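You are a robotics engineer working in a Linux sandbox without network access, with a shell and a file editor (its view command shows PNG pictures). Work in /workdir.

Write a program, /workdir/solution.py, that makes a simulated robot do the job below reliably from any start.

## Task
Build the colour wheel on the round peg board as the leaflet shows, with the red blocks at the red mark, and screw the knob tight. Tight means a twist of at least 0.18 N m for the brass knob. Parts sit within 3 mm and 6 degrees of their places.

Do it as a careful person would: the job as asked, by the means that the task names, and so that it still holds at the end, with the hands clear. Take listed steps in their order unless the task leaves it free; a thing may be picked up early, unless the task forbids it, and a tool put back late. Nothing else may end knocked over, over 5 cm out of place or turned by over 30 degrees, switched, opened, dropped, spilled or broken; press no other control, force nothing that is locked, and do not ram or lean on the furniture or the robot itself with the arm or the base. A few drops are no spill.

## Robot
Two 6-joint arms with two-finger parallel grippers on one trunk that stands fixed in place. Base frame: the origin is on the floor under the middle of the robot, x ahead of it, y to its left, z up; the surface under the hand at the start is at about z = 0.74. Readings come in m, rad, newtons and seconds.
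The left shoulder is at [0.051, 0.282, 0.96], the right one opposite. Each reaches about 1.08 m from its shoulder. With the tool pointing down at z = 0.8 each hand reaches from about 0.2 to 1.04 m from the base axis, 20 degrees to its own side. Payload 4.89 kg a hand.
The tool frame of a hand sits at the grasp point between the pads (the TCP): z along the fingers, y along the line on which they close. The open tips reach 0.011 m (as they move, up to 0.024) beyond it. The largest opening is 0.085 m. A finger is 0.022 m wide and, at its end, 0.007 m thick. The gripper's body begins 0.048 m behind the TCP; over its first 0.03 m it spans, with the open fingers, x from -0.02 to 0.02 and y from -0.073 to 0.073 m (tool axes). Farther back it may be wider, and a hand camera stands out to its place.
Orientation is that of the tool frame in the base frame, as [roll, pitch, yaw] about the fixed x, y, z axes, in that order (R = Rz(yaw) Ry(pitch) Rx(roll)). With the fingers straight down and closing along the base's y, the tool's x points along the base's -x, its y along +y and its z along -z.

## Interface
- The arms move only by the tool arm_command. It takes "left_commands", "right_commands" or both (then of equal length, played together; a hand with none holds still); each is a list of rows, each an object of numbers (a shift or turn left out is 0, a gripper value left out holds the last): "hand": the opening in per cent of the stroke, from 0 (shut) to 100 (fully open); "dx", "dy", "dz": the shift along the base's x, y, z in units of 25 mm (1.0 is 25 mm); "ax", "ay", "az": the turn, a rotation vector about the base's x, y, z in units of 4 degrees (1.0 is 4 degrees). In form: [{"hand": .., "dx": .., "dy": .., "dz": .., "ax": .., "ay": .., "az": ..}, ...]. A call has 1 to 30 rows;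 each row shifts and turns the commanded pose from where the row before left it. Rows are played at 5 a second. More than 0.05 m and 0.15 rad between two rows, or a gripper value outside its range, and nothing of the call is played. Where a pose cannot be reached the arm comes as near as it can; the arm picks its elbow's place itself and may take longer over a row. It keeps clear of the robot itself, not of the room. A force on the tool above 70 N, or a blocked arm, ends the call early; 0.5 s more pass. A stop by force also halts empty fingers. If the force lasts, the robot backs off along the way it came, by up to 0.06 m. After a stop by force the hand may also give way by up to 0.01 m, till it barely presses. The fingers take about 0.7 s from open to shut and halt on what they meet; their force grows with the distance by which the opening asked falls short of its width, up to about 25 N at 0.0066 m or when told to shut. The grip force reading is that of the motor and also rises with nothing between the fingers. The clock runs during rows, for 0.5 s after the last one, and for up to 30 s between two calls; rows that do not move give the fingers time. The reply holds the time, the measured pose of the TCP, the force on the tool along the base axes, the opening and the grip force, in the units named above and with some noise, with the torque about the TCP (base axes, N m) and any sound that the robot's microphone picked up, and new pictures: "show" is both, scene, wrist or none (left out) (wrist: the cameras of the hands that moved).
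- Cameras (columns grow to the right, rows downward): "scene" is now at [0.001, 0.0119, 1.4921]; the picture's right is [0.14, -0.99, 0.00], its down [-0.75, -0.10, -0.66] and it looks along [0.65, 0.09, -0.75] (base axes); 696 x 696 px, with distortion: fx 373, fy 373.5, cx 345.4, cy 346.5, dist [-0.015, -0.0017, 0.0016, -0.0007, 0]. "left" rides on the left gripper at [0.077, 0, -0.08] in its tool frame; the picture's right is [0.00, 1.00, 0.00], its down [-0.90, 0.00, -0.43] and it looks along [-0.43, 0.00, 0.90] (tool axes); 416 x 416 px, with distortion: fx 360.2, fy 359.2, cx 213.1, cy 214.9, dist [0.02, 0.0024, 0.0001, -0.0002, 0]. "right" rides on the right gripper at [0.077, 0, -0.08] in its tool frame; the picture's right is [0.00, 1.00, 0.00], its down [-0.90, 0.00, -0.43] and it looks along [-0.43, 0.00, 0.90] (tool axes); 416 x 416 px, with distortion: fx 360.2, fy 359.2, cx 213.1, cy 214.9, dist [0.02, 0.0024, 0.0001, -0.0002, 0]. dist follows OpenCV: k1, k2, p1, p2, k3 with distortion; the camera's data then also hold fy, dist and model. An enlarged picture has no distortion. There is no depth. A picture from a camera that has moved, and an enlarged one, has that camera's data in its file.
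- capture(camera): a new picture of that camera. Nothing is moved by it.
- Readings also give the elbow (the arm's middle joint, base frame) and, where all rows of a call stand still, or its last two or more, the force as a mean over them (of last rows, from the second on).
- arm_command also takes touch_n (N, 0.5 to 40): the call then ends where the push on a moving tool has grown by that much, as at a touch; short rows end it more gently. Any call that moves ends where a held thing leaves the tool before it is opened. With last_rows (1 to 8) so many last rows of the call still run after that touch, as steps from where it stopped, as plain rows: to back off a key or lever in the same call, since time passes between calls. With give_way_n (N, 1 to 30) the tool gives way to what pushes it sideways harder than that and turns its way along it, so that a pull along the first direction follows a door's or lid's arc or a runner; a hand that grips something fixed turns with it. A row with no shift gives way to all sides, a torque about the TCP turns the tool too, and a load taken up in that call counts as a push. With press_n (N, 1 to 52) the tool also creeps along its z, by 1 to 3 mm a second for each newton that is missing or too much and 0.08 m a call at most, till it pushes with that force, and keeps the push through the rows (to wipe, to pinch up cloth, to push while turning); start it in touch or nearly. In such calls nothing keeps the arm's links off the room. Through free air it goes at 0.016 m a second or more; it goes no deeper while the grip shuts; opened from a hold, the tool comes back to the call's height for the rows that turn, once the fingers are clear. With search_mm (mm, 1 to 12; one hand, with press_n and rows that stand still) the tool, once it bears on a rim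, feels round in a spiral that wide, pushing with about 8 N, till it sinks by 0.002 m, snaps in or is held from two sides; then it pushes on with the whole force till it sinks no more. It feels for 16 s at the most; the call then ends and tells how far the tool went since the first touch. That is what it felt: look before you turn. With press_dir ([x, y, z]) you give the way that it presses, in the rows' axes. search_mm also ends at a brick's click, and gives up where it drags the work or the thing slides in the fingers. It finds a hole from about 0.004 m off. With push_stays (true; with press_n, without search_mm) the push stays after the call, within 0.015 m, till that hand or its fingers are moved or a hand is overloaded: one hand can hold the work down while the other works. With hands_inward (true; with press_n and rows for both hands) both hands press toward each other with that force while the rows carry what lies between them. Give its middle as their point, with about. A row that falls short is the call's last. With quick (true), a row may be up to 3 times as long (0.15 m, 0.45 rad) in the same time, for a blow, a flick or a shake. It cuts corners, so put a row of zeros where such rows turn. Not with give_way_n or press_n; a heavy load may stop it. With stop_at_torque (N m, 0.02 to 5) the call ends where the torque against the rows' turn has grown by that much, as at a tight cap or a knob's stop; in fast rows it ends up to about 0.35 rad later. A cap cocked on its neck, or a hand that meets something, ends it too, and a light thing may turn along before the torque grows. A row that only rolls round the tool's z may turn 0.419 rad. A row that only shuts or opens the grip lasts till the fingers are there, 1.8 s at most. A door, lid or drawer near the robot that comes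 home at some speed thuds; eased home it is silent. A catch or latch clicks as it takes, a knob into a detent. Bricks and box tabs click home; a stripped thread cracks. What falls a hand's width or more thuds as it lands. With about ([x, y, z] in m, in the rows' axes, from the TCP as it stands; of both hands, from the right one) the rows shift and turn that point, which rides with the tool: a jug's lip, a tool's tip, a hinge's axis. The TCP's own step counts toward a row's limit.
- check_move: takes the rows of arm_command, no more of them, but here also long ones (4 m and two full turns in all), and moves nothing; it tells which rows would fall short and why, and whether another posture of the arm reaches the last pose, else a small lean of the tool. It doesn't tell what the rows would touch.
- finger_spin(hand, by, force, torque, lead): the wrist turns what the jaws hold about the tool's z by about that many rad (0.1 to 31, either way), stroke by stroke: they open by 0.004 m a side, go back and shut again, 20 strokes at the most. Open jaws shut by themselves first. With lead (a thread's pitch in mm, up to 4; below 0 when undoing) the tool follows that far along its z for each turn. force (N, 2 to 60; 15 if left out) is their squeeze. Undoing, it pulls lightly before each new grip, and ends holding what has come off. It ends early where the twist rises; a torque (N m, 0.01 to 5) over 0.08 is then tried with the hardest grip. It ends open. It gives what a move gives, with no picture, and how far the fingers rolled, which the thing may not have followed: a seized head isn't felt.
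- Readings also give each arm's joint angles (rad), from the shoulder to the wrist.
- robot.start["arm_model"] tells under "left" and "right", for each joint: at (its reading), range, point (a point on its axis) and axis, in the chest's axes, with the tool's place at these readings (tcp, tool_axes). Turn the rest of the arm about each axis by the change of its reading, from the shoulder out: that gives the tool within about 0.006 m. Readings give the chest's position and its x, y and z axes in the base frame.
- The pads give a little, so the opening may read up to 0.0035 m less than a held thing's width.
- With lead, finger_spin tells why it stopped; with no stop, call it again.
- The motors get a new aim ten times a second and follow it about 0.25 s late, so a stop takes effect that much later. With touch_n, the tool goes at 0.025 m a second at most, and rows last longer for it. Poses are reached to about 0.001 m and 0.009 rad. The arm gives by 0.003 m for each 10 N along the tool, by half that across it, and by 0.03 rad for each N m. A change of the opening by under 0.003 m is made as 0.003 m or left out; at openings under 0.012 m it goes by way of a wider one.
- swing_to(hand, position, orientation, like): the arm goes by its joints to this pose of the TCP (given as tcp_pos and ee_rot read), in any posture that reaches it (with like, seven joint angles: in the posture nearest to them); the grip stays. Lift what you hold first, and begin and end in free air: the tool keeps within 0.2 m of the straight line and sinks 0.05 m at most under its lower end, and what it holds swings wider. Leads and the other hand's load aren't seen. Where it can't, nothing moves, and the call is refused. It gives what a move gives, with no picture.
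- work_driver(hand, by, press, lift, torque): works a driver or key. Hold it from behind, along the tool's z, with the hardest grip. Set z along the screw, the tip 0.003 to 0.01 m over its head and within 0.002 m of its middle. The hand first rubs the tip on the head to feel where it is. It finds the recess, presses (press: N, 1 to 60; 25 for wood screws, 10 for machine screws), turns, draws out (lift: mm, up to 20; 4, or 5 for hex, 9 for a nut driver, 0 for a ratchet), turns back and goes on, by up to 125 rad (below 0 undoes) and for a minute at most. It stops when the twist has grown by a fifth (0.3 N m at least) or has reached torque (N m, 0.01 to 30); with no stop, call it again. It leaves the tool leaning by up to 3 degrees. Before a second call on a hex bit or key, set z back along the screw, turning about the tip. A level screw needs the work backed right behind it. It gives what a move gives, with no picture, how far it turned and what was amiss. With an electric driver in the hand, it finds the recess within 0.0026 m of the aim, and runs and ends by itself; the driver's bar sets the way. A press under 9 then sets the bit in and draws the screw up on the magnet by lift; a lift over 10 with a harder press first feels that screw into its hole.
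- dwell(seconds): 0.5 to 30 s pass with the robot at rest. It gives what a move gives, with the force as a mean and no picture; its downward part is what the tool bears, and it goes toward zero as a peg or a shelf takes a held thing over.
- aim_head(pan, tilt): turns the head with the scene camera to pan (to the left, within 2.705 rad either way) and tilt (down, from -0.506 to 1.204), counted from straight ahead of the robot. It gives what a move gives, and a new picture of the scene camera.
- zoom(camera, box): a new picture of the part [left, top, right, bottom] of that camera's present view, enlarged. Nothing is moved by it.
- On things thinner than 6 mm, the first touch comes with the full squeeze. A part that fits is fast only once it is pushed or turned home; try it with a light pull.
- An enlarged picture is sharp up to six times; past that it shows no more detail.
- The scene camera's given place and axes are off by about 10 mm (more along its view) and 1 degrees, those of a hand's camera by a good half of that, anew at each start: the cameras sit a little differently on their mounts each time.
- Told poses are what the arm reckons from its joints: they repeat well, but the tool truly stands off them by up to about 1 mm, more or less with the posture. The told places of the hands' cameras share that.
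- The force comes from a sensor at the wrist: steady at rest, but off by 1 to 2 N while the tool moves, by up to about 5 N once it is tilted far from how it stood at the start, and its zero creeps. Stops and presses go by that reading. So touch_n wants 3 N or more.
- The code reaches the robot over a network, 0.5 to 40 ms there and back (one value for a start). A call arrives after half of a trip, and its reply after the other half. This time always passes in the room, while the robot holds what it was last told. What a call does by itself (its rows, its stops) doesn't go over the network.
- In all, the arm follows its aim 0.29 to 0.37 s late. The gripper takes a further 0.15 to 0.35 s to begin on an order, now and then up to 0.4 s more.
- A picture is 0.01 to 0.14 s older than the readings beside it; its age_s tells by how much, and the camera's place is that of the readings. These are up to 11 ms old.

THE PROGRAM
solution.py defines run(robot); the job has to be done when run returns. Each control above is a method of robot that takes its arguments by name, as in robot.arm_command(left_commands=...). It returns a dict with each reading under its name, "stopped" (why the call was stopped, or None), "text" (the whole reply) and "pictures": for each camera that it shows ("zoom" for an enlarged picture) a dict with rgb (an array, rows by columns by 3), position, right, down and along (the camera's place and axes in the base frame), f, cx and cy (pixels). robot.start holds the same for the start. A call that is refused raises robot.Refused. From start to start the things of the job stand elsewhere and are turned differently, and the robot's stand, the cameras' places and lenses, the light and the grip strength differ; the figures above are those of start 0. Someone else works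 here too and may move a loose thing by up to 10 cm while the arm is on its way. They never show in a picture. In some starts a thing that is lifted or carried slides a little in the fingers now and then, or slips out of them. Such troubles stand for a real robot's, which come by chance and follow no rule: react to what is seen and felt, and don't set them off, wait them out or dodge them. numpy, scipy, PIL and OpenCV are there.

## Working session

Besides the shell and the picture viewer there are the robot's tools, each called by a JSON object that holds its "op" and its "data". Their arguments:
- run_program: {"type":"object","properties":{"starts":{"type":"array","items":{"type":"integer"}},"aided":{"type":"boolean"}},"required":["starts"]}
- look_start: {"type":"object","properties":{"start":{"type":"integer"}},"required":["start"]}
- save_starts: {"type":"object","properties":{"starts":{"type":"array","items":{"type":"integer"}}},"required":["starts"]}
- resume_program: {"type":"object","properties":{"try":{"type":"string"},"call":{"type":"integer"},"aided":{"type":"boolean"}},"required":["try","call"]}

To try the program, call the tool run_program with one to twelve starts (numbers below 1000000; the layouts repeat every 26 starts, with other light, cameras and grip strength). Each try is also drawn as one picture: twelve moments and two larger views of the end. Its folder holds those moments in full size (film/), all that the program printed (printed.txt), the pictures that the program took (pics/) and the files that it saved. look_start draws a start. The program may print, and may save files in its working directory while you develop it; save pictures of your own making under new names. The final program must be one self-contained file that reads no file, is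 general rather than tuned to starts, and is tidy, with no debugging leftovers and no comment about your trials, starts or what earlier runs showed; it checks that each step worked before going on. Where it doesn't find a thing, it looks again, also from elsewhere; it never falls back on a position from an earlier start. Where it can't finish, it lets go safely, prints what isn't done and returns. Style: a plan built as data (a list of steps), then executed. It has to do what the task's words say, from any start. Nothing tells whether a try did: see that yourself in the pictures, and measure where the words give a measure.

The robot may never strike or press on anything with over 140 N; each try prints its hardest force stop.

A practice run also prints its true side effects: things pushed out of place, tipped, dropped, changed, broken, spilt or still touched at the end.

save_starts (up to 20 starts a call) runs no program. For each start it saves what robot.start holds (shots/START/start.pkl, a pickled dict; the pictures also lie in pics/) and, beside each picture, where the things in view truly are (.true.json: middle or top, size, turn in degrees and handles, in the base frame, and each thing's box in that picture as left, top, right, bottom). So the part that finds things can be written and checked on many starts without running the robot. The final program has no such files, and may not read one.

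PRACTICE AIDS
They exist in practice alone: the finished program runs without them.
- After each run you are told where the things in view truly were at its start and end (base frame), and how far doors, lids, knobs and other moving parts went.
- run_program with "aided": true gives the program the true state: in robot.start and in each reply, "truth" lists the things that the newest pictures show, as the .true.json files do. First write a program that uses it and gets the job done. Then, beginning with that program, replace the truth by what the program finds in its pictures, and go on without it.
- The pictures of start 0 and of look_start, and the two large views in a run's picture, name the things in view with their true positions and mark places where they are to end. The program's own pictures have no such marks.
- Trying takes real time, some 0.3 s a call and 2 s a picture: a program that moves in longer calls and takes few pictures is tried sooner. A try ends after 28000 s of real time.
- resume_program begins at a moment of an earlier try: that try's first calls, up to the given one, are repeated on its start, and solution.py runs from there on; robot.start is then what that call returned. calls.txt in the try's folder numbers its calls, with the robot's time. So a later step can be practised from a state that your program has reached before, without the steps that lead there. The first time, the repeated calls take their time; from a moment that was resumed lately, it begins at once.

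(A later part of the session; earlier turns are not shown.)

```bash
cd /workdir/dev && ls -la && cat mk.sh && wc -l p*.py
```

```text
total 428
drwxr-xr-x 3 agent agent  4096 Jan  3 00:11 .
drwxr-xr-x 7 agent agent  4096 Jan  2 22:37 ..
-rw-r--r-- 1 agent agent  1651 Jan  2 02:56 a1.py
-rw-r--r-- 1 agent agent  2052 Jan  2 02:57 a2.py
-rw-r--r-- 1 agent agent  1083 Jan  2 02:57 a3.py
-rw-r--r-- 1 agent agent  2031 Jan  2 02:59 a4.py
-rw-r--r-- 1 agent agent  1699 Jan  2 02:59 a5.py
-rw-r--r-- 1 agent agent  2533 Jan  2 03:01 a6.py
-rw-r--r-- 1 agent agent  1527 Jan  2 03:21 b1.py
-rw-r--r-- 1 agent agent   609 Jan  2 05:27 b10.py
-rw-r--r-- 1 agent agent   822 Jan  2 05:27 b11.py
-rw-r--r-- 1 agent agent  1328 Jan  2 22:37 b12.py
-rw-r--r-- 1 agent agent   847 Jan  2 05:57 b13.py
-rw-r--r-- 1 agent agent  1611 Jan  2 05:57 b14.py
-rw-r--r-- 1 agent agent  1684 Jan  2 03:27 b2.py
-rw-r--r-- 1 agent agent  1351 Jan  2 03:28 b3.py
-rw-r--r-- 1 agent agent  1162 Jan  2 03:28 b4.py
-rw-r--r-- 1 agent agent   796 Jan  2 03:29 b5.py
-rw-r--r-- 1 agent agent  1891 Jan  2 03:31 b6.py
-rw-r--r-- 1 agent agent   415 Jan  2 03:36 b7.py
-rw-r--r-- 1 agent agent   466 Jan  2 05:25 b8.py
-rw-r--r-- 1 agent agent  1564 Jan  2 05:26 b9.py
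-rw-r--r-- 1 agent agent   549 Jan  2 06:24 c1.py
-rw-r--r-- 1 agent agent  1224 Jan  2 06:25 c2.py
-rw-r--r-- 1 agent agent  1761 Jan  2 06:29 c3.py
-rw-r--r-- 1 agent agent  1079 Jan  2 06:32 c4.py
-rw-r--r-- 1 agent agent   780 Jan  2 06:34 c5.py
-rw-r--r-- 1 agent agent  1610 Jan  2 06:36 c6.py
-rw-r--r-- 1 agent agent  1223 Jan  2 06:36 c7.py
-rw-r--r-- 1 agent agent   440 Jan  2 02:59 cal0cal.pkl
-rw-r--r-- 1 agent agent   440 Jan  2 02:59 cal0calz.pkl
-rw-r--r-- 1 agent agent   440 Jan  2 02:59 cal2cal.pkl
-rw-r--r-- 1 agent agent   440 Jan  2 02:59 cal2calz.pkl
-rw-r--r-- 1 agent agent   440 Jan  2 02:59 cal5cal.pkl
-rw-r--r-- 1 agent agent   440 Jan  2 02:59 cal5calz.pkl
-rw-r--r-- 1 agent agent   440 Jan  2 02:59 cal8cal.pkl
-rw-r--r-- 1 agent agent   440 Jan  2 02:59 cal8calz.pkl
-rw-r--r-- 1 agent agent   278 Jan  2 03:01 calr0.pkl
-rw-r--r-- 1 agent agent   805 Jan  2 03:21 common.py
-rw-r--r-- 1 agent agent  2267 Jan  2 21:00 d1.py
-rw-r--r-- 1 agent agent  1444 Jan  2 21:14 d2.py
-rw-r--r-- 1 agent agent   998 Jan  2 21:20 d3.py
-rw-r--r-- 1 agent agent  1330 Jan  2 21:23 d4.py
-rw-r--r-- 1 agent agent   628 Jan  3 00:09 d5.py
-rw-r--r-- 1 agent agent   545 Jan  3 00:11 d6.py
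-rw-r--r-- 1 agent agent   773 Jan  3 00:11 d7.py
-rw-r--r-- 1 agent agent  6779 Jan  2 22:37 devlog.py
-rw-r--r-- 1 agent agent  1031 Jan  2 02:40 e1.py
-rw-r--r-- 1 agent agent  2516 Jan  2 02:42 e2.py
-rw-r--r-- 1 agent agent  2297 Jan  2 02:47 e3.py
-rw-r--r-- 1 agent agent  2385 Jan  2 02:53 e4.py
-rw-r--r-- 1 agent agent  2190 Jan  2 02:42 lib0.py
-rwxr-xr-x 1 agent agent   225 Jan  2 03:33 mk.sh
-rw-r--r-- 1 agent agent   578 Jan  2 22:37 mkres.py
-rw-r--r-- 1 agent agent   507 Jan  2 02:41 mont.py
-rw-r--r-- 1 agent agent  5235 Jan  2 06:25 n1.py
drwxr-xr-x 2 agent agent  4096 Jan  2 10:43 old
-rw-r--r-- 1 agent agent  6656 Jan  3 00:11 p1_geometry.py
-rw-r--r-- 1 agent agent  8532 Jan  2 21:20 p2_vision.py
-rw-r--r-- 1 agent agent  4194 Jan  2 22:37 p3_things.py
-rw-r--r-- 1 agent agent 10637 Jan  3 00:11 p4_find.py
-rw-r--r-- 1 agent agent 10832 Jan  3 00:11 p5_world.py
-rw-r--r-- 1 agent agent 10096 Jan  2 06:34 p6_hand.py
-rw-r--r-- 1 agent agent 16583 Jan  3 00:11 p7_plan.py
-rw-r--r-- 1 agent agent 21453 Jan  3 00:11 p8_build.py
-rw-r--r-- 1 agent agent  1449 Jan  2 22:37 rp.py
-rw-r--r-- 1 agent agent   437 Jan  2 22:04 sm.py
-rw-r--r-- 1 agent agent   298 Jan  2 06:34 sub.py
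-rw-r--r-- 1 agent agent  1972 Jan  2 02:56 v0.py
-rw-r--r-- 1 agent agent   228 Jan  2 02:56 x0.pkl
-rw-r--r-- 1 agent agent  1924 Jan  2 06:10 x_drop.py
-rw-r--r-- 1 agent agent 51394 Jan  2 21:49 x_res.py
-rw-r--r-- 1 agent agent   784 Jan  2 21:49 x_side.py
-rw-r--r-- 1 agent agent  1614 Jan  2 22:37 x_slip.py
#!/bin/sh
cd /workdir/dev
if [ "$1" = final ]; then cat p[0-9]_*.py > ../solution.py; else cat p[0-9]_*.py devlog.py $1 > ../solution.py; fi
python3 -m py_compile ../solution.py && wc -l ../solution.py; rm -rf ../__pycache__
  193 p1_geometry.py
  178 p2_vision.py
   84 p3_things.py
  194 p4_find.py
  192 p5_world.py
  224 p6_hand.py
  334 p7_plan.py
  468 p8_build.py
 1867 total
```

```bash
cd /workdir/dev && cat p1_geometry.py p2_vision.py p3_things.py
```

```text
"""Builds the colour wheel on the round peg board and screws the knob tight.

The left hand builds; the right hand fetches what the left one cannot reach.
Every part is found in the hand cameras' pictures by fitting its outline.
Lengths are in metres and angles in radians; a pose is a 4 x 4 matrix.
"""
from contextlib import suppress
from dataclasses import dataclass
from functools import cache, cached_property
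from itertools import product

import cv2
import numpy as np
from numpy.linalg import inv, norm
from scipy import ndimage
from scipy.spatial import ConvexHull, cKDTree
from scipy.spatial.distance import cdist
from scipy.spatial.transform import Rotation

MM = 0.001
DEG = np.pi / 180
UP = np.array([0.0, 0.0, 1.0])


# ---------------------------------------------------------------- geometry

def turn(vector):
    return cv2.Rodrigues(np.asarray(vector, float))[0]


def turns(vectors):
    return Rotation.from_rotvec(vectors).as_matrix()


def rotvec(matrix):
    return Rotation.from_matrix(matrix[:3, :3]).as_rotvec()


def pose(place=(0, 0, 0), axes=None):
    result = np.eye(4)
    result[:3, 3] = place
    if axes is not None:
        result[:3, :3] = axes
    return result


def flat(x, y, z, yaw=0.0):
    return pose((x, y, z), turn(yaw * UP))


def nudge(change):
    """The pose for a shift and a rotation vector."""
    return pose(change[:3], turn(change[3:6]))


def shifted(frame, shift):
    return pose(shift) @ frame


def raised(frame, height):
    return shifted(frame, height * UP)


def backed(tool, distance):
    """The tool pose drawn back along its fingers."""
    return tool @ pose(-distance * UP)


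def apply(frame, points):
    return points @ frame[:3, :3].T + frame[:3, 3]


def laid(down):
    """The least turn that makes this direction point down."""
    return Rotation.align_vectors([-UP], [down])[0].as_matrix()


def unit(vectors):
    return vectors / np.maximum(norm(vectors, axis=-1, keepdims=True), 1e-12)


def heading(angle):
    return np.stack([np.cos(angle), np.sin(angle), np.zeros_like(angle)], -1)


def yaw_of(frame):
    return np.arctan2(frame[1, 0], frame[0, 0])


def tilt_of(frame):
    return np.arccos(np.clip(frame[2, 2], -1, 1))


def wrapped(angle):
    return (angle + np.pi) % (2 * np.pi) - np.pi


def apart(a, b):
    """The level distance between two poses."""
    return norm(a[:2, 3] - b[:2, 3])


def near_to(points, others, distance):
    """Which points lie within this level distance of one of the others."""
    return cKDTree(others[:, :2]).query(points[:, :2], distance_upper_bound=distance)[0] < distance


class Solid:
    """A convex body. Each row of edges holds a point on an edge, the edge's direction
    and the normals of the two faces that meet there; skin holds points all over it."""

    def __init__(self, corners, pitch=2 * MM):
        self.corners = np.asarray(corners, float)
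        hull = ConvexHull(self.corners)
        self.planes = np.unique(hull.equations.round(6) + 0.0, axis=0)
        self.middle = (self.corners.min(0) + self.corners.max(0)) / 2
        self.radius = norm(self.corners - self.middle, axis=1).max()
        normals = hull.equations[:, :3]
        rows = []
        for i, others in enumerate(hull.neighbors):
            for k, j in enumerate(others):
                if i < j and normals[i] @ normals[j] < 0.9999:
                    ends = self.corners[np.delete(hull.simplices[i], k)]
                    rows.append(edge_rows(*ends, normals[i], normals[j], pitch))
        self.edges = np.concatenate(rows)
        spans = (np.linspace(a, b, 2 + int((b - a) / (4 * pitch)))
                 for a, b in zip(self.corners.min(0), self.corners.max(0)))
        grid = np.stack(np.meshgrid(*spans), -1).reshape(-1, 3)
        self.skin = np.vstack([self.edges[::2, 0], grid[abs(self.distance(grid)) < 0.1 * MM]])

    def distance(self, points):
        """How far the points lie outside; never more than they truly do."""
        return (points @ self.planes[:, :3].T + self.planes[:, 3]).max(-1)

    def hides(self, eye, points, margin=0.0):
        """Which lines of sight from the eye to the points pass through the body."""
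        start = self.planes[:, :3] @ eye + self.planes[:, 3] - margin
        rate = (points - eye) @ self.planes[:, :3].T
        share = -start / np.where(abs(rate) < 1e-9, 1e-9, rate)
        enter = np.where(rate <= -1e-9, share, 0).max(1)
        leave = np.where(rate > -1e-9, share, 1).min(1)
        return np.maximum(enter, 0) < np.minimum(leave, 1)

    def falls_on(self, down):
        """The normal of the face that lies under the middle."""
        rates = np.maximum(self.planes[:, :3] @ down, 1e-9)
        return self.planes[np.argmin(-(self.planes @ (*self.middle, 1)) / rates), :3]

    def posed(self, middles, axes, level):
        """The poses with these middles and axes, lifted where they would sink below the level."""
        frames = np.tile(np.eye(4), (len(axes), 1, 1))
        frames[:, :3, :3] = axes
        frames[:, :3, 3] = middles - axes @ self.middle
        frames[:, 2, 3] = np.maximum(frames[:, 2, 3], level - (axes[:, 2] @ self.corners.T).min(1))
        return frames


def edge_rows(a, b, normal, other_normal, pitch):
    count = max(1, round(norm(b - a) / pitch))
    points = a + np.outer((np.arange(count) + 0.5) / count, b - a)
    return np.array([[p, unit(b - a), normal, other_normal] for p in points])


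def moved_edges(frame, edges):
    return edges @ frame[:3, :3].T + np.outer((1, 0, 0, 0), frame[:3, 3])


def painted(corners, pitch=2 * MM):
    """The edge rows of a figure on a level face; its two normals are the same."""
    pairs = zip(corners, np.roll(corners, -1, 0))
    return np.concatenate([edge_rows(a, b, UP, UP, pitch) for a, b in pairs])


def ring(radius, z, sides=32):
    return radius * heading(np.arange(sides) * 2 * np.pi / sides) + z * UP


def lathe(profile, sides=32, pitch=2 * MM):
    """A round body from (radius, height) pairs in mm."""
    return Solid(np.vstack([ring(r * MM, z * MM, sides) for r, z in profile]), pitch)


def cuboid(low, high):
    """The corners of a box that is given in mm."""
    return np.array([(x, y, z) for x in (low[0], high[0]) for y in (low[1], high[1])
                     for z in (low[2], high[2])]) * MM


def wedge(depth, length, height):
    """An eighth of a ring, in mm. Its x points to the long side, away from the post."""
    short = length - 2 * depth * np.tan(np.pi / 8)
    return Solid(np.array([(x, side * y, z) for x, y in ((depth / 2, length / 2), (-depth / 2, short / 2))
                           for side in (-1, 1) for z in (0, height)]) * MM)


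# ---------------------------------------------------------------- pictures

class View:
    """A picture, the place of its camera and the robot's own bodies in front of it."""

    def __init__(self, picture, mount, screens=(), white=0j):
        self.rgb = picture["rgb"].astype(np.float32)
        u, _, v = np.linalg.svd(np.array([picture[k] for k in ("right", "down", "along")]).T)
        self.told = pose(picture["position"], u @ v)
        self.frame = self.told @ mount
        self.focal = np.array([picture["f"], picture.get("fy", picture["f"])])
        self.centre = np.array([picture["cx"], picture["cy"]])
        self.bend = np.asarray(picture.get("dist", np.zeros(5)), float)
        self.screens = list(screens)
        self.white = white
        logs = np.log(self.rgb + 100)
        self.contrast = 170 * (logs - 0.6 * logs.mean(2, keepdims=True))
        self.logs = np.log(cv2.GaussianBlur(self.rgb, (0, 0), 1.0) + 6)
        slopes = np.diff(cv2.GaussianBlur(self.contrast, (0, 0), 1.0), axis=0)
        self.grain = max(1.0, 3 * np.median(norm(slopes, axis=-1)))

    @property
    def eye(self):
        return self.frame[:3, 3]

    @cached_property
    def uncovered(self):
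        """Which pixels the hand leaves free."""
        mask = np.pad(np.ones(np.subtract(self.rgb.shape[:2], 2), np.uint8), 1)
        for solid, frame in self.screens:
            cv2.fillConvexPoly(mask, self.outline(solid, frame), 0)
        return cv2.erode(mask, np.ones((5, 5))) > 0

    def remounted(self, mount):
        self.frame = self.told @ mount
        return self

    def tint(self, logs):
        """Colours as complex numbers: the angle is the hue, the size its strength."""
        return logs @ np.exp(2j * np.pi / 3 * np.arange(3)) - self.white

    def colours(self, points):
        """The brightness and the tint with which these points show."""
        logs = sample(self.logs, self.project(points))
        return logs.mean(-1), self.tint(logs)

    def outline(self, solid, frame):
        return cv2.convexHull(self.project(apply(frame, solid.corners)).round().astype(np.int32))

    def pixels(self, points):
        """Where points that are given in the camera's frame show in the picture."""
        depth = np.maximum(points[..., 2], 0.01)
        x, y = np.clip(points[..., 0] / depth, -2, 2), np.clip(points[..., 1] / depth, -2, 2)
        k1, k2, p1, p2 = self.bend[:4]
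        r = x * x + y * y
        gain = 1 + r * (k1 + r * k2)
        return np.stack([x * gain + 2 * p1 * x * y + p2 * (r + 2 * x * x),
                         y * gain + 2 * p2 * x * y + p1 * (r + 2 * y * y)], -1) * self.focal + self.centre

    def project(self, points):
        return self.pixels(apply(inv(self.frame), points))

    def inside(self, pixels, border=0):
        return ((pixels >= border) & (pixels <= len(self.rgb) - 1 - border)).all(-1)

    def faces(self, points):
        """Whether the camera is near enough to the points, and high enough over them, to judge them."""
        return (norm(self.eye - points, axis=-1) < 0.45) & (unit(self.eye - points)[..., 2] > 0.65)

    def sees(self, points, bodies=(), border=3):
        """Which points lie in the picture and behind neither the hand nor the bodies."""
        seen = self.inside(self.project(points), border)
        for group, margin in ((self.screens, 2.5 * MM), (bodies, -0.4 * MM)):
            for solid, frame in group:
                back = inv(frame)
                seen[seen] = ~solid.hides(apply(back, self.eye), apply(back, points[seen]), margin)
        return seen


def sample(image, pixels):
    """The image's values between its pixels."""
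    rows = pixels.reshape(len(pixels), -1, 2).astype(np.float32)
    values = cv2.remap(image, rows[..., 0], rows[..., 1], cv2.INTER_LINEAR, borderMode=cv2.BORDER_REPLICATE)
    return values.reshape(*pixels.shape[:-1], -1)


def visible_edges(view, edges, frame, bodies=()):
    """The edge points that should show, their pixels and the edges' normals in the picture."""
    sight = unit(apply(inv(frame), view.eye) - edges[:, 0])
    one, other = (edges[:, 2] * sight).sum(1), (edges[:, 3] * sight).sum(1)
    bend = (edges[:, 2] * edges[:, 3]).sum(1)
    crease = (np.minimum(one, other) > 0.12) & ((bend < 0.8) | (bend > 0.9999))
    edges = edges[((one > 0) != (other > 0)) | crease]
    edges = edges[view.sees(apply(frame, edges[:, 0]), bodies, border=6)]
    pixels = view.project(apply(frame, edges[:, 0]))
    along = unit(view.project(apply(frame, edges[:, 0] + 0.1 * MM * edges[:, 1])) - pixels)
    return edges[:, 0], pixels, along[:, ::-1] * (1, -1)


def nearest_steps(view, pixels, normals, reach):
    """How far along each normal the clearest step in colour lies, and how clear it is."""
    if not len(pixels):
        return np.zeros(0), np.zeros(0)
    offsets = np.arange(-np.ceil(reach) - 1.5, np.ceil(reach) + 1.6, 0.5)
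    along = normals[:, ::-1] * (-1, 1)
    grid = (pixels[:, None, None] + offsets[:, None, None] * normals[:, None, None]
            + np.arange(-2, 3)[:, None] * along[:, None, None])
    profile = sample(view.contrast, grid).mean(2)
    slope = norm(profile[:, 4:] + profile[:, 3:-1] - profile[:, 1:-3] - profile[:, :-4], axis=-1) / 3
    before, here, after, offsets = slope[:, :-2], slope[:, 1:-1], slope[:, 2:], offsets[3:-3]
    peaks = here * (here >= before) * (here > after)
    best = np.argmax(np.sqrt(peaks) / (1 + 0.5 * (offsets / reach) ** 2), 1)
    a, b, c, strength = (values[np.arange(len(best)), best] for values in (before, here, after, peaks))
    return offsets[best] + np.clip(0.25 * (a - c) / np.minimum(a - 2 * b + c, -1e-6), -0.25, 0.25), strength


@dataclass
class Fit:
    values: np.ndarray
    support: float
    count: int
    frame: np.ndarray = None


def fit_edges(scenes, place, spreads, reaches):
    """Adjusts some values until the models' edges lie on those of the pictures.

    A scene is (view, edges, bodies in the way). place(values) gives a camera
    pose and a model pose for each scene. spreads tells how far each value is
    expected to lie from zero, and reaches how far, in pixels, each round looks.
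    """
    spreads = np.asarray(spreads, float)
    values = np.zeros(len(spreads))
    for reach in reaches:
        found = []
        for (view, edges, bodies), (camera, frame) in zip(scenes, place(values)):
            view.frame = camera
            points, pixels, normals = visible_edges(view, edges, frame, bodies)
            offsets, strength = nearest_steps(view, pixels, normals, reach)
            found.append((view, points, pixels + offsets[:, None] * normals, normals, strength / view.grain))
        trust = np.clip(np.concatenate([item[-1] for item in found]) - 0.7, 0, 3) / 3

        def misses(trial):
            return np.concatenate([((view.pixels(apply(inv(camera) @ frame, points)) - pixels) * normals).sum(1)
                                   for (view, points, pixels, normals, _), (camera, frame)
                                   in zip(found, place(trial))])

        miss = misses(values)
        slopes = np.stack([misses(values + step) - miss for step in np.diag(spreads) * 0.01], 1) * 100
        scale, change = max(0.45, reach / 4), np.zeros(len(values))
        for width in (3, 2, 1, 1, 1):
            weights = trust / (1 + ((miss + slopes @ change) / (width * scale)) ** 2) ** 2 / (3 * scale) ** 2
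            change = -np.linalg.solve((slopes.T * weights) @ slopes + np.eye(len(values)),
                                      (slopes.T * weights) @ miss + values / spreads)
        values = values + change * spreads
    for (view, _, _), (camera, _) in zip(scenes, place(values)):
        view.frame = camera
    agree = (abs(miss + slopes @ change) < 1.0) & (trust > 0.1)
    return Fit(values, agree.sum() / max(len(agree), 1), int(agree.sum()))


def fit_pose(views, edges, guess, spreads, reaches, bodies=(), pivot=None):
    """Fits one model's pose. The spreads are for shifts and turns in the pivot's frame, or its own."""
    free = np.flatnonzero(spreads)
    cameras = [view.frame for view in views]
    pivot = guess if pivot is None else pivot

    def moved(values):
        change = np.zeros(6)
        change[free] = values
        return pivot @ nudge(change) @ inv(pivot) @ guess

    fit = fit_edges([(view, edges, bodies) for view in views],
                    lambda values: [(camera, moved(values)) for camera in cameras], np.asarray(spreads)[free], reaches)
    fit.frame = moved(fit.values)
    return fit


# ---------------------------------------------------------------- the kit

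TABLE_GUESS = 0.74
BOARD_RADIUS = 120 * MM
BOARD_HEIGHT = 20 * MM
POST_HEIGHT = 80 * MM
THREAD_LENGTH = 7.5 * MM    # how far the knob goes down as it is screwed tight

# The board's frame lies on its top at the post, with x toward the red mark.
BOARD = lathe([(120, -20), (120, -2), (118, 0)], sides=36, pitch=3 * MM)
POST = lathe([(4, 0), (4, 78), (2.8, 80)], sides=12)
PEG = Solid(np.vstack([cuboid((-9, -5, 0), (9, 5, 6.5)), cuboid((-7.5, -3.5, 7), (7.5, 3.5, 8))]))
MARK = np.array([(101, 0, 0), (114, -26, 0), (117, 0, 0), (114, 26, 0)]) * MM
RIM_AND_MARK = np.concatenate([BOARD.edges[np.isclose(BOARD.edges[:, 0, 2], -2 * MM)], painted(MARK, MM)])
PEG_TOP = PEG.edges[PEG.edges[:, 0, 2] > 6.4 * MM]
WOOD_HUE = 42 * DEG


@dataclass(eq=False)
class Kind:
    """A shape of part; its frame lies in the middle of its underside."""
    solid: Solid
    floor: float            # how near to its underside the fingertips may come
    strengths: tuple        # the range of its colour's strength
    shades: tuple = None    # for a bored part, the range of its brightness against the table's
    is_round: bool = True

    def __post_init__(self):
        self.width, _, self.height = np.ptp(self.solid.corners, axis=0)
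        self.top_edges = self.solid.edges[np.isclose(self.solid.edges[:, 0, 2], self.height)]
        self.is_bored = self.shades is not None
        self.flip = nudge((0, 0, self.height, np.pi, 0, 0))
        # The faces on which it can lie, as their normals with the underside first.
        sides = ring(1, 0, 12) if self.is_round else [n for n in self.solid.planes[:, :3] if abs(n[2]) < 0.5]
        self.faces = np.array([-UP, UP, *sides])
        # The middle of the mouth of each socket or bore, and four points around it.
        mouth = np.vstack([(0, 0, 0), ring(9 * MM, 0, 4) * (1 if self.is_round else 1.4, 1, 0)])
        self.mouths = [(-UP, mouth), (UP, mouth + self.height * UP)][:1 + self.is_bored]


DEEP = Kind(wedge(36, 81.3, 18), 9.5 * MM, strengths=(0.5, 9), is_round=False)
PALE = Kind(wedge(32, 50, 31), 21.5 * MM, strengths=(0.14, 0.72), is_round=False)
HUB = Kind(lathe([(28.5, 0), (28.5, 45.5)]), 34 * MM, strengths=(0, 0.25), shades=(0, 0.7))
GREY = Kind(lathe([(24, 0), (24, 11)]), 2.5 * MM, strengths=(0, 0.25), shades=(0.65, 1.25))
WHITE = Kind(lathe([(19, 0), (19, 11)]), 2.5 * MM, strengths=(0, 0.25), shades=(1.15, 9))
KNOB = Kind(lathe([(12.8, 0), (12.8, 12), (11.8, 15.3), (8.5, 18.2), (3.5, 19.8)], sides=48), 4 * MM, strengths=(0.75, 9))

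# The leaflet's colours, anticlockwise from the red mark, with their hues in degrees.
WHEEL = {"red": 4, "orange": 35, "yellow": 55, "green": 107, "teal": 181, "blue": 218, "purple": 270, "pink": 321}
RINGS = {"deep": (DEEP, 82 * MM), "pale": (PALE, 46 * MM)}
# What goes on the post, with its hue and with its height over the board when it is put on.
STACK = {"black hub": (HUB, 0, 0), "grey disc": (GREY, 0, 45.5 * MM), "white disc": (WHITE, 0, 56.5 * MM),
         "brass knob": (KNOB, 49, 68 * MM + THREAD_LENGTH)}


@dataclass(eq=False)
class Part:
    name: str
    kind: Kind
    hue: float
    seat: np.ndarray            # its place in the board's frame
    frame: np.ndarray = None    # where it lies loose, if that is known
    last_seen: np.ndarray = None
    seated: bool = False
    failures: int = 0

    def middle(self, frame):
        return apply(frame, self.kind.solid.middle)

    def strays(self, frame, other):
        """The farthest that one of its corners lies from where it would be at the other pose."""
        corners = self.kind.solid.corners
        return norm(apply(frame, corners) - apply(other, corners), axis=1).max()

    def lose(self, frame):
        self.frame, self.last_seen, self.seated = None, self.middle(frame), False


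def kit():
    blocks = [Part(f"{shade} {colour} block", kind, hue * DEG, flat(0, 0, 0, k * np.pi / 4) @ pose((radius, 0, 0)))
              for shade, (kind, radius) in RINGS.items() for k, (colour, hue) in enumerate(WHEEL.items())]
    return blocks + [Part(name, kind, hue * DEG, pose(height * UP)) for name, (kind, hue, height) in STACK.items()]
```

```bash
cd /workdir/dev && cat p4_find.py
```

```text
# ---------------------------------------------------------------- finding things in a picture

# For each round of a search: the share of poses that is kept, the size of a brood and its spread.
SEARCH_ROUNDS = ((1, 1, 0.3), (0.04, 6, 0.25), (0.015, 12, 0.2), (0.007, 20, 0.16),
                 (0.004, 30, 0.13), (0.002, 40, 0.1), (0.002, 40, 0.08))


def level_grid(low, high, z, pitch):
    x, y = np.meshgrid(np.arange(low[0], high[0], pitch), np.arange(low[1], high[1], pitch), indexing="ij")
    return np.stack([x, y, np.full_like(x, z)], -1)


def of_hue(tints, hue, strengths, width=20 * DEG):
    """Which tints are of this hue and strength."""
    near = abs(np.angle(tints * np.exp(-1j * hue))) < width
    return near & (abs(tints) > strengths[0]) & (abs(tints) < strengths[1])


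def white_of(view, points):
    """The camera's colour cast, from points most of which lie on the grey table."""
    tints = view.colours(points[view.sees(points)])[1] + view.white
    tints = tints[abs(tints) <= np.percentile(abs(tints), 70)]
    return np.median(tints.real) + 1j * np.median(tints.imag)


def find_rim(view, z):
    """How well the best place for the board's round wooden rim fits the picture, and that place."""
    pitch = 3 * MM
    grid = level_grid((0.4, -0.8), (1.3, 0.8), z, pitch)
    wood = of_hue(view.colours(grid)[1], WOOD_HUE, (0.25, 0.95), 15 * DEG) - 0.3
    wood = wood * view.sees(grid.reshape(-1, 3)).reshape(wood.shape)
    out = norm(np.mgrid[-50:51, -50:51], axis=0) * pitch - BOARD_RADIUS
    inner, outer = (out < 0) & (out > -15 * MM), (out > 0) & (out < 24 * MM)
    score = cv2.filter2D(wood, -1, inner / inner.sum() - outer / outer.sum(), borderType=cv2.BORDER_CONSTANT)
    return score.max(), grid[np.unravel_index(score.argmax(), score.shape)]


def find_board(view, z, seated=()):
    """The board's rough pose, from its rim, the red mark and the blocks on it; or None."""
    score, middle = find_rim(view, z)
    if score < 0.45:
        return None
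    probes = [((x * MM, y * MM, 0), WHEEL["red"] * DEG) for x in (102, 107, 112, 117) for y in (-10, 0, 10)]
    probes += [(part.seat[:3, 3] + part.kind.height * UP, part.hue) for part in seated if not part.kind.is_round] * 3
    spots, hues = (np.array(column) for column in zip(*probes))
    yaws = np.arange(180) * 2 * DEG
    tints = view.colours(np.array([apply(flat(*middle, yaw), spots) for yaw in yaws]))[1]
    votes = ndimage.uniform_filter1d(of_hue(tints, hues, (0.2, 9)).sum(1) * 1.0, 7, mode="wrap")
    return flat(*middle, np.angle(np.exp(1j * yaws[votes >= 0.85 * votes.max()]).sum()))


def rough_mount(views, z):
    """The shift of a camera from its told place with which its pictures show the board in one size and place."""
    def rims(depth):
        return [find_rim(view.remounted(pose(depth * UP)), z) for view in views]

    depth = max(np.arange(-40, 41, 8) * MM, key=lambda depth: sum(score for score, _ in rims(depth)))
    middles = np.array([middle[:2] for _, middle in rims(depth)])
    slopes = np.vstack([np.hstack([np.eye(2), -view.told[:2, :2]]) for view in views])
    return pose((*np.linalg.lstsq(slopes, middles.ravel(), rcond=None)[0][2:], depth))


def in_sight(view, part, frame, bodies=()):
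    """The share of a part that the picture can show."""
    return view.sees(apply(frame, part.kind.solid.corners), bodies).mean()


def looks_like(view, part, frame, bodies=()):
    """Whether a part at this pose shows that part's colour."""
    kind, middle = part.kind, part.middle(frame)
    inner = middle + 0.7 * (apply(frame, kind.solid.skin[::3]) - middle)
    inner = inner[view.sees(inner, bodies)]
    if len(inner) < 8:
        return False
    light, tints = view.colours(inner)
    if not kind.is_bored:
        return of_hue(tints, part.hue, kind.strengths, 14 * DEG).mean() > 0.45
    around = view.colours(middle + ring(kind.solid.radius + 20 * MM, 0))[0]
    shade = np.exp(np.percentile(light, 65) - np.median(around))
    return np.median(abs(tints)) < kind.strengths[1] and kind.shades[0] < shade < kind.shades[1]


def confirm(views, part, guess, bodies=(), reaches=(7, 4, 2, 1.5)):
    """The fit of a part that lies near the guess, or None if the pictures do not bear it out."""
    kind = part.kind
    spreads = (8 * MM, 8 * MM, 0, 0, 0, 0 if kind.is_round and tilt_of(guess) < DEG else 10 * DEG)
    fit = fit_pose(views, kind.solid.edges, guess, spreads, reaches, bodies, pose(part.middle(guess)))
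    return fit if fit.support > (0.45 if kind.is_round else 0.6) and fit.count >= 20 else None


class Clues:
    """What one picture shows of one part: its colour, the steps in colour and the dark holes."""

    def __init__(self, view, part):
        self.view, self.kind = view, part.kind
        tints, light = view.tint(view.logs), view.logs.mean(2)
        weak, strong = part.kind.strengths
        colour = cv2.GaussianBlur(view.contrast, (0, 0), 1.0)
        if part.kind.is_bored:
            # Grey parts differ little from the table, and a disc's upright face may be in shade.
            grey = (abs(tints) < strong) & view.uncovered
            shade = np.exp(light - np.percentile(light[grey], 65)) if grey.any() else light
            like = 1.0 * (grey & (shade > part.kind.shades[0]) & (shade < part.kind.shades[1]))
            may_be = np.maximum(like, 0.8 * grey * (part.kind is not HUB))
            steps = 1.0 * (norm(np.gradient(colour, axis=(0, 1)), axis=(0, 3)) > 2 + view.grain)
            likely = (like + 0.1 * may_be) * np.clip(cv2.GaussianBlur(steps, (0, 0), 10) / 0.1, 0.02, 1)
        else:
            like = may_be = likely = (0.5 * of_hue(tints, part.hue, (weak, 1.2 * strong), 14 * DEG)
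                                      + 0.5 * of_hue(tints, part.hue, (0.7 * weak, 1.6 * strong), 20 * DEG))
        self.like, self.may_be, self.likely = (cv2.GaussianBlur(image, (0, 0), 1.2).ravel()
                                               for image in (like, may_be, likely))
        self.colour, self.light, self.uncovered = colour.reshape(-1, 3), light.ravel(), view.uncovered.ravel()

    def index(self, pixels):
        size = len(self.view.rgb)
        return np.clip(pixels + 0.5, 0, size - 1).astype(int) @ (1, size)

    def likeness(self, points, unseen):
        spots = self.index(self.view.project(points))
        return np.where(self.uncovered[spots], self.likely[spots], unseen)

    def scores(self, frames, spread):
        """How well each pose's outline parts the right colour from another, and its holes show dark."""
        view, solid = self.view, self.kind.solid
        local = inv(view.frame) @ frames
        eyes = inv(local)[:, :3, 3]

        def seen(points):
            return points @ local[:, :3, :3].transpose(0, 2, 1) + local[:, None, :3, 3]

        points, _, *normals = solid.edges[::3].transpose(1, 0, 2)
        one, other = (eyes @ normal.T > (normal * points).sum(1) for normal in normals)
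        which, rows = np.nonzero(one != other)
        rim = view.pixels(seen(points)[which, rows])
        step = spread * (rim - view.pixels(seen(solid.middle[None]))[which, 0])
        inner, outer = self.index(rim - step), self.index(rim + step)
        change = norm(self.colour[inner] - self.colour[outer], axis=1)
        each = self.may_be[inner] * (1 - 0.3 * self.like[outer]) * change / (change + 8)
        each = np.where(self.uncovered[inner] & self.uncovered[outer], each, 0.25)
        scores = np.bincount(which, each, len(frames)) / np.bincount(which, minlength=len(frames)).clip(1)
        for normal, mouth in self.kind.mouths:
            spots = self.index(view.pixels(seen(mouth)))
            depth = self.light[spots[:, 1:]].min(1) - self.light[spots[:, 0]]
            shows = (unit(eyes - mouth[0]) @ normal > 0.25) & self.uncovered[spots[:, 0]]
            scores += 0.25 * shows * (np.clip(depth / 0.3, 0, 1) - 0.45)
        return scores


def search_pose(views, part, middles, level, upright=False):
    """Poses about these middles in which the pictures may show the part, and their scores; the best first.

    Many poses are drawn at random. In each round the better ones are kept, and
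    each gives way to the best of a brood of poses near it.
    """
    solid, dice = part.kind.solid, np.random.default_rng(0)
    clues = [Clues(view, part) for view in views]
    unseen = 0.5 * (len(views) > 1)
    chances = np.prod([clue.likeness(middles, unseen) + 0.05 * unseen for clue in clues], 0)
    if chances.sum() < 3:
        return []
    count = 4000 if upright else 40000 // len(views)
    play = np.array([1, 1, 0, 0, 0, 1] if upright else [1] * 6)
    rests = np.array([laid(face) for face in part.kind.faces[:1 if upright else 6]])
    tips = dice.normal(size=(count, 3)) * dice.choice([0, 0.5], (count, 1)) * play[3:]
    axes = turns(dice.uniform(-np.pi, np.pi, (count, 1)) * UP) @ turns(tips) @ dice.choice(rests, count)
    frames = solid.posed(dice.choice(middles, count, p=chances / chances.sum()), axes, level)
    for share, brood, spread in SEARCH_ROUNDS:
        frames = np.repeat(frames[:max(round(share * count), 10)], brood, 0)
        moves = dice.normal(size=(len(frames), 6)) * spread * play
        moves[::brood] = 0
        frames = solid.posed(frames[:, :3] @ (*solid.middle, 1) + 0.011 * moves[:, :3],
                             turns(0.7 * moves[:, 3:]) @ frames[:, :3, :3], level)
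        scores = np.mean([clue.scores(frames, spread) for clue in clues], 0)
        best = scores.reshape(-1, brood).argmax(1) + np.arange(0, len(frames), brood)
        best = best[np.argsort(-scores[best])]
        frames, scores = frames[best], scores[best]
    return list(zip(frames, scores))


def find_held(view, solid, guess, pinch_point):
    """The pose of a body that may have slid and swung between the pads, or None."""
    steady = fit_pose([view], solid.edges, guess, (3 * MM, 0.5 * MM, 3 * MM, 0.3 * DEG, 0.5 * DEG, 0.3 * DEG),
                      (10, 6, 3, 2, 1.5), pivot=pinch_point)
    if steady.support > 0.85:
        return steady.frame
    starts = [pinch_point @ nudge((x * MM, 0, z * MM, 0, swing * DEG, 0)) @ inv(pinch_point) @ guess
              for x in (0, -6, 6) for z in (0, 6) for swing in (0, -12, 12, -25, 25)]
    fits = [fit_pose([view], solid.edges, start, (3 * MM, 0.5 * MM, 3 * MM, 0.5 * DEG, 6 * DEG, 0.5 * DEG),
                     (10, 6, 3, 2, 1.5), pivot=pinch_point) for start in starts]
    best = max(fits, key=lambda fit: fit.support - 0.3 * norm(rotvec(inv(guess) @ fit.frame)))
    best = best if best.support > steady.support + 0.15 else steady
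    return best.frame if best.support > 0.45 else None
```

```bash
cd /workdir/dev && cat p5_world.py
```

```text
# ---------------------------------------------------------------- what is known of the table

BOARD_PLAY = (2 * MM, 2 * MM, 0.7 * MM, 0, 0, DEG)
SEAT_PLAY = (0.5 * MM, 0.5 * MM, 4 * MM, 4 * DEG, 4 * DEG, 2 * DEG)
LOOSE_PLAY = (4 * MM, 4 * MM, 4 * MM, 10 * DEG, 10 * DEG, 10 * DEG)
LOW_CLUTTER = 0.09
TALL_CLUTTER = 0.3
LEAFLET_LEAN = 30 * DEG


class World:
    """The board, the parts, the bare table and the things on it that are no part of the job."""

    def __init__(self):
        self.level = TABLE_GUESS
        self.board = None
        self.parts = kit()
        self.clutter = np.zeros((0, 3))
        self.top = np.zeros((0, 3))
        self.bare = np.zeros((0, 3))
        self.uncharted = set()

    def named(self, name):
        return next(part for part in self.parts if part.name == name)

    def seated(self):
        return [part for part in self.parts if part.seated]

    def loose(self):
        return [part for part in self.parts if not part.seated and part.frame is not None]

    def lost(self):
        return [part for part in self.parts if not part.seated and part.frame is None]

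    def free_pegs(self):
        return [part.seat for part in self.parts if not part.seated and not part.kind.is_round]

    def bodies(self, but=None):
        """The post and the parts, as pairs of solid and pose."""
        placed = [(part, self.board @ part.seat) for part in self.seated()] + [(p, p.frame) for p in self.loose()]
        return [(POST, self.board)] + [(part.kind.solid, frame) for part, frame in placed if part is not but]

    def cloud(self, but=None, bold=False):
        """Points on everything that a hand must keep clear of.

        Bold, the clutter is taken to lean back as the leaflet does, and to end a little short of the part.
        """
        bodies = self.bodies(but) + [(BOARD, self.board)] + [(PEG, self.board @ seat) for seat in self.free_pegs()]
        clutter = self.clutter
        if bold:
            clutter = clutter + np.outer(clutter[:, 2] - self.level, (np.tan(LEAFLET_LEAN), 0, 0))
            clutter = clutter[norm(clutter - but.middle(but.frame), axis=1) > 0.05]
        return np.vstack([clutter] + [apply(frame, solid.skin) for solid, frame in bodies])

    def board_edges(self, but=None):
        pegs = [moved_edges(seat, PEG_TOP) for seat in self.free_pegs() if but is None or seat is not but.seat]
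        tops = [moved_edges(part.seat, part.kind.top_edges[::2]) for part in self.seated() if part is not but]
        return np.concatenate([RIM_AND_MARK, *pegs, *tops])

    def calibrate(self, views, level_known):
        """Corrects the board's pose from one camera's pictures, and tells that camera's mount and colour cast."""
        around = apply(self.board, np.vstack([ring(r, -BOARD_HEIGHT, 90) for r in (0.15, 0.165, 0.18)]))
        white, z = np.mean([white_of(view, around) for view in views]), self.board[2, 3]
        for view in views:
            view.white = white
        mount = rough_mount(views, z)
        guesses = [guess for view in views if (guess := find_board(view.remounted(mount), z)) is not None]
        if len(guesses) < 3:
            return None
        middle = np.median(guesses, axis=0)
        board = flat(*middle[:3, 3], yaw_of(middle))
        spreads = [6 * MM] * 3 + [0.7 * DEG] * 3 + [0.01, 0.01, MM if level_known else 4 * MM, 3 * DEG]
        for edges, reaches in ((RIM_AND_MARK, (24, 16, 10, 6, 3, 2)), (self.board_edges(), (3, 2, 1.5, 1.5))):
            fit = fit_edges([(view, edges, [(POST, board)]) for view in views],
                            lambda v: [(view.told @ mount @ nudge(v), board @ flat(*v[6:])) for view in views],
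                            spreads, reaches)
            board, mount = board @ flat(*fit.values[6:]), mount @ nudge(fit.values)
        if fit.support < 0.55:
            return None
        self.board = board
        return mount, white

    def track_board(self, view, but=None, reaches=(6, 3, 2, 1.5)):
        """Corrects the board's pose from a picture, and tells whether the picture bears it out."""
        guess = pose((*self.board[:2, 3], self.level + BOARD_HEIGHT), self.board[:3, :3])
        fit = fit_pose([view], self.board_edges(but), guess, BOARD_PLAY, reaches, self.bodies())
        found = fit.support > 0.5 and fit.count >= 60
        if found:
            self.board = fit.frame
        return found

    def in_seat(self, views, part):
        """Whether the pictures show the part in its seat."""
        seat, solid = self.board @ part.seat, part.kind.solid
        fit = fit_pose(views, solid.edges, seat, SEAT_PLAY, (9, 5, 3, 2, 1.5), self.bodies(part))
        lifts = (apply(fit.frame, solid.corners) - apply(seat, solid.corners))[:, 2]
        is_down = -6 * MM < lifts.min() and lifts.max() < (4 * MM if part.kind.is_round else 2.5 * MM)
        return fit.support > 0.55 and fit.count >= 20 and is_down

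    def room(self, part, middles):
        """Those of the points at which a part's middle could be: over the table, and not inside another thing."""
        tall = self.clutter[self.clutter[:, 2] > self.level + 0.9 * TALL_CLUTTER]
        middles = middles[near_to(middles, self.top, 0.03) & ~near_to(middles, tall, 0.011)]
        for solid, frame in self.bodies(part)[1:] + [(BOARD, self.board)]:
            near = np.flatnonzero(norm(middles - apply(frame, solid.middle), axis=1) < solid.radius + 4 * MM)
            middles = np.delete(middles, near[solid.distance(apply(inv(frame), middles[near])) < 4 * MM], 0)
        return middles

    def in_view(self, view, heights):
        """Points at these heights over the table that the picture shows well."""
        points = np.vstack([level_grid(view.eye - 0.3, view.eye + 0.3, self.level + height, 3 * MM).reshape(-1, 3)
                            for height in heights])
        return points[view.faces(points) & view.inside(view.project(points))]

    def discover(self, view, part):
        """Looks in a picture for a part that stands upright on the table."""
        middles = self.room(part, self.in_view(view, [part.kind.height / 2]))
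        for guess, score in search_pose([view], part, middles, self.level, upright=True)[:1]:
            fit = confirm([view], part, guess)
            if (fit and fit.support > (0.68 if part.kind.is_bored else 0.78) and score > 0.35
                    and in_sight(view, part, fit.frame) > 0.8 and looks_like(view, part, fit.frame)):
                part.frame = fit.frame

    def glimpse(self, view, part, ruled_out):
        """Where a picture may show the part, however it lies; or None."""
        middles = self.room(part, self.in_view(view, np.arange(6, 80, 9) * MM))
        for spot in ruled_out:
            middles = middles[norm((middles - spot)[:, :2], axis=1) > 0.03]
        found = search_pose([view], part, middles, self.level)
        return part.middle(found[0][0]) if found and found[0][1] > 0.5 else None

    def identify(self, views, part, spot):
        """Finds from pictures taken all around a spot how the part lies there, if it does."""
        kind, bodies = part.kind, self.bodies(part)
        if norm(part.middle(self.board @ part.seat) - spot) < 0.03 and self.in_seat(views, part):
            part.seated = True
            return
        middles = self.room(part, spot + np.mgrid[-48:49:3, -48:49:3, -40:41:4].reshape(3, -1).T * MM)
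        fits = [(fit_pose(views, kind.solid.edges, guess, LOOSE_PLAY, (6, 4, 2.5, 1.5), bodies, pose(part.middle(guess))), score)
                for guess, score in search_pose(views, part, middles[middles[:, 2] > self.level], self.level)[:5]]
        if not fits:
            return
        fit, score = max(fits, key=lambda pair: pair[0].support + 3 * pair[1])
        resting = confirm(views, part, self.at_rest(part, fit.frame), bodies)
        if resting and (resting.support > fit.support - 0.08 or part.strays(fit.frame, resting.frame) < 2 * MM):
            fit = resting
        if fit.support > 0.62 and score > 0.4 and any(looks_like(view, part, fit.frame, bodies) for view in views):
            part.frame = fit.frame @ kind.flip if kind.is_bored and fit.frame[2, 2] < 0 else fit.frame

    def at_rest(self, part, frame):
        """The pose in which the part would lie on the table with its lowest face."""
        normals = part.kind.faces @ frame[:3, :3].T
        axes = laid(normals[normals[:, 2].argmin()]) @ frame[:3, :3]
        return part.kind.solid.posed(part.middle(frame) * (1, 1, 0), axes[None], self.level)[0]

    def observe(self, view, but=None):
        """Corrects the loose parts that a picture shows, and marks as lost those that are gone."""
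        for part in self.loose():
            bodies = self.bodies(part)
            if part is not but and view.faces(part.frame[:3, 3]) and in_sight(view, part, part.frame, bodies) > 0.7:
                fit = confirm([view], part, part.frame, bodies)
                if fit:
                    part.frame = fit.frame
                elif not looks_like(view, part, part.frame, bodies):
                    part.lose(part.frame)

    def chart(self, view):
        """Finds the bare table in a picture from the head, and how high the rest may stand."""
        free = self.bare_pixels(view)
        grid = level_grid((0.3, -0.9), (1.35, 0.9), self.level, 0.015).reshape(-1, 3)
        table = cv2.erode(cv2.fillConvexPoly(0 * free, cv2.convexHull(cv2.findNonZero(free)), 1), np.ones((9, 9)))
        grid = grid[(sample(table, view.project(grid))[:, 0] > 0) & view.sees(grid)]
        heights = np.arange(0, TALL_CLUTTER, 0.015)
        columns = grid[:, None] + heights[:, None] * UP
        low, tall = (np.cumsum(sample(mask, view.project(columns))[..., 0], axis=1) == 0
                     for mask in (free, cv2.morphologyEx(free, cv2.MORPH_CLOSE, np.ones((71, 71)))))
        self.top, self.bare, self.uncharted = grid, grid[~low[:, 0]], set(self.lost())
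        self.clutter = columns[tall[:, -1:] | (low & (heights <= LOW_CLUTTER))]

    def bare_pixels(self, view):
        """The pixels that show the grey table or the kit, as far as they join up with the board."""
        light = cv2.GaussianBlur(view.logs.mean(2), (0, 0), 1.0)
        free = ((abs(view.tint(view.logs)) < 0.14) & (norm(np.gradient(light), axis=0) < 0.022)).astype(np.uint8)
        known = np.zeros_like(free)
        for solid, frame in self.bodies() + [(BOARD, self.board)]:
            cv2.fillConvexPoly(known, view.outline(solid, frame), 1)
        joined = cv2.morphologyEx(free, cv2.MORPH_OPEN, np.ones((3, 3))) | cv2.dilate(known, np.ones((11, 11)))
        regions = ndimage.label(joined)[0]
        column, row = view.project(self.board[:3, 3]).round().astype(int)
        return cv2.morphologyEx((regions == regions[row, column]).astype(np.uint8), cv2.MORPH_CLOSE, np.ones((9, 9)))
```

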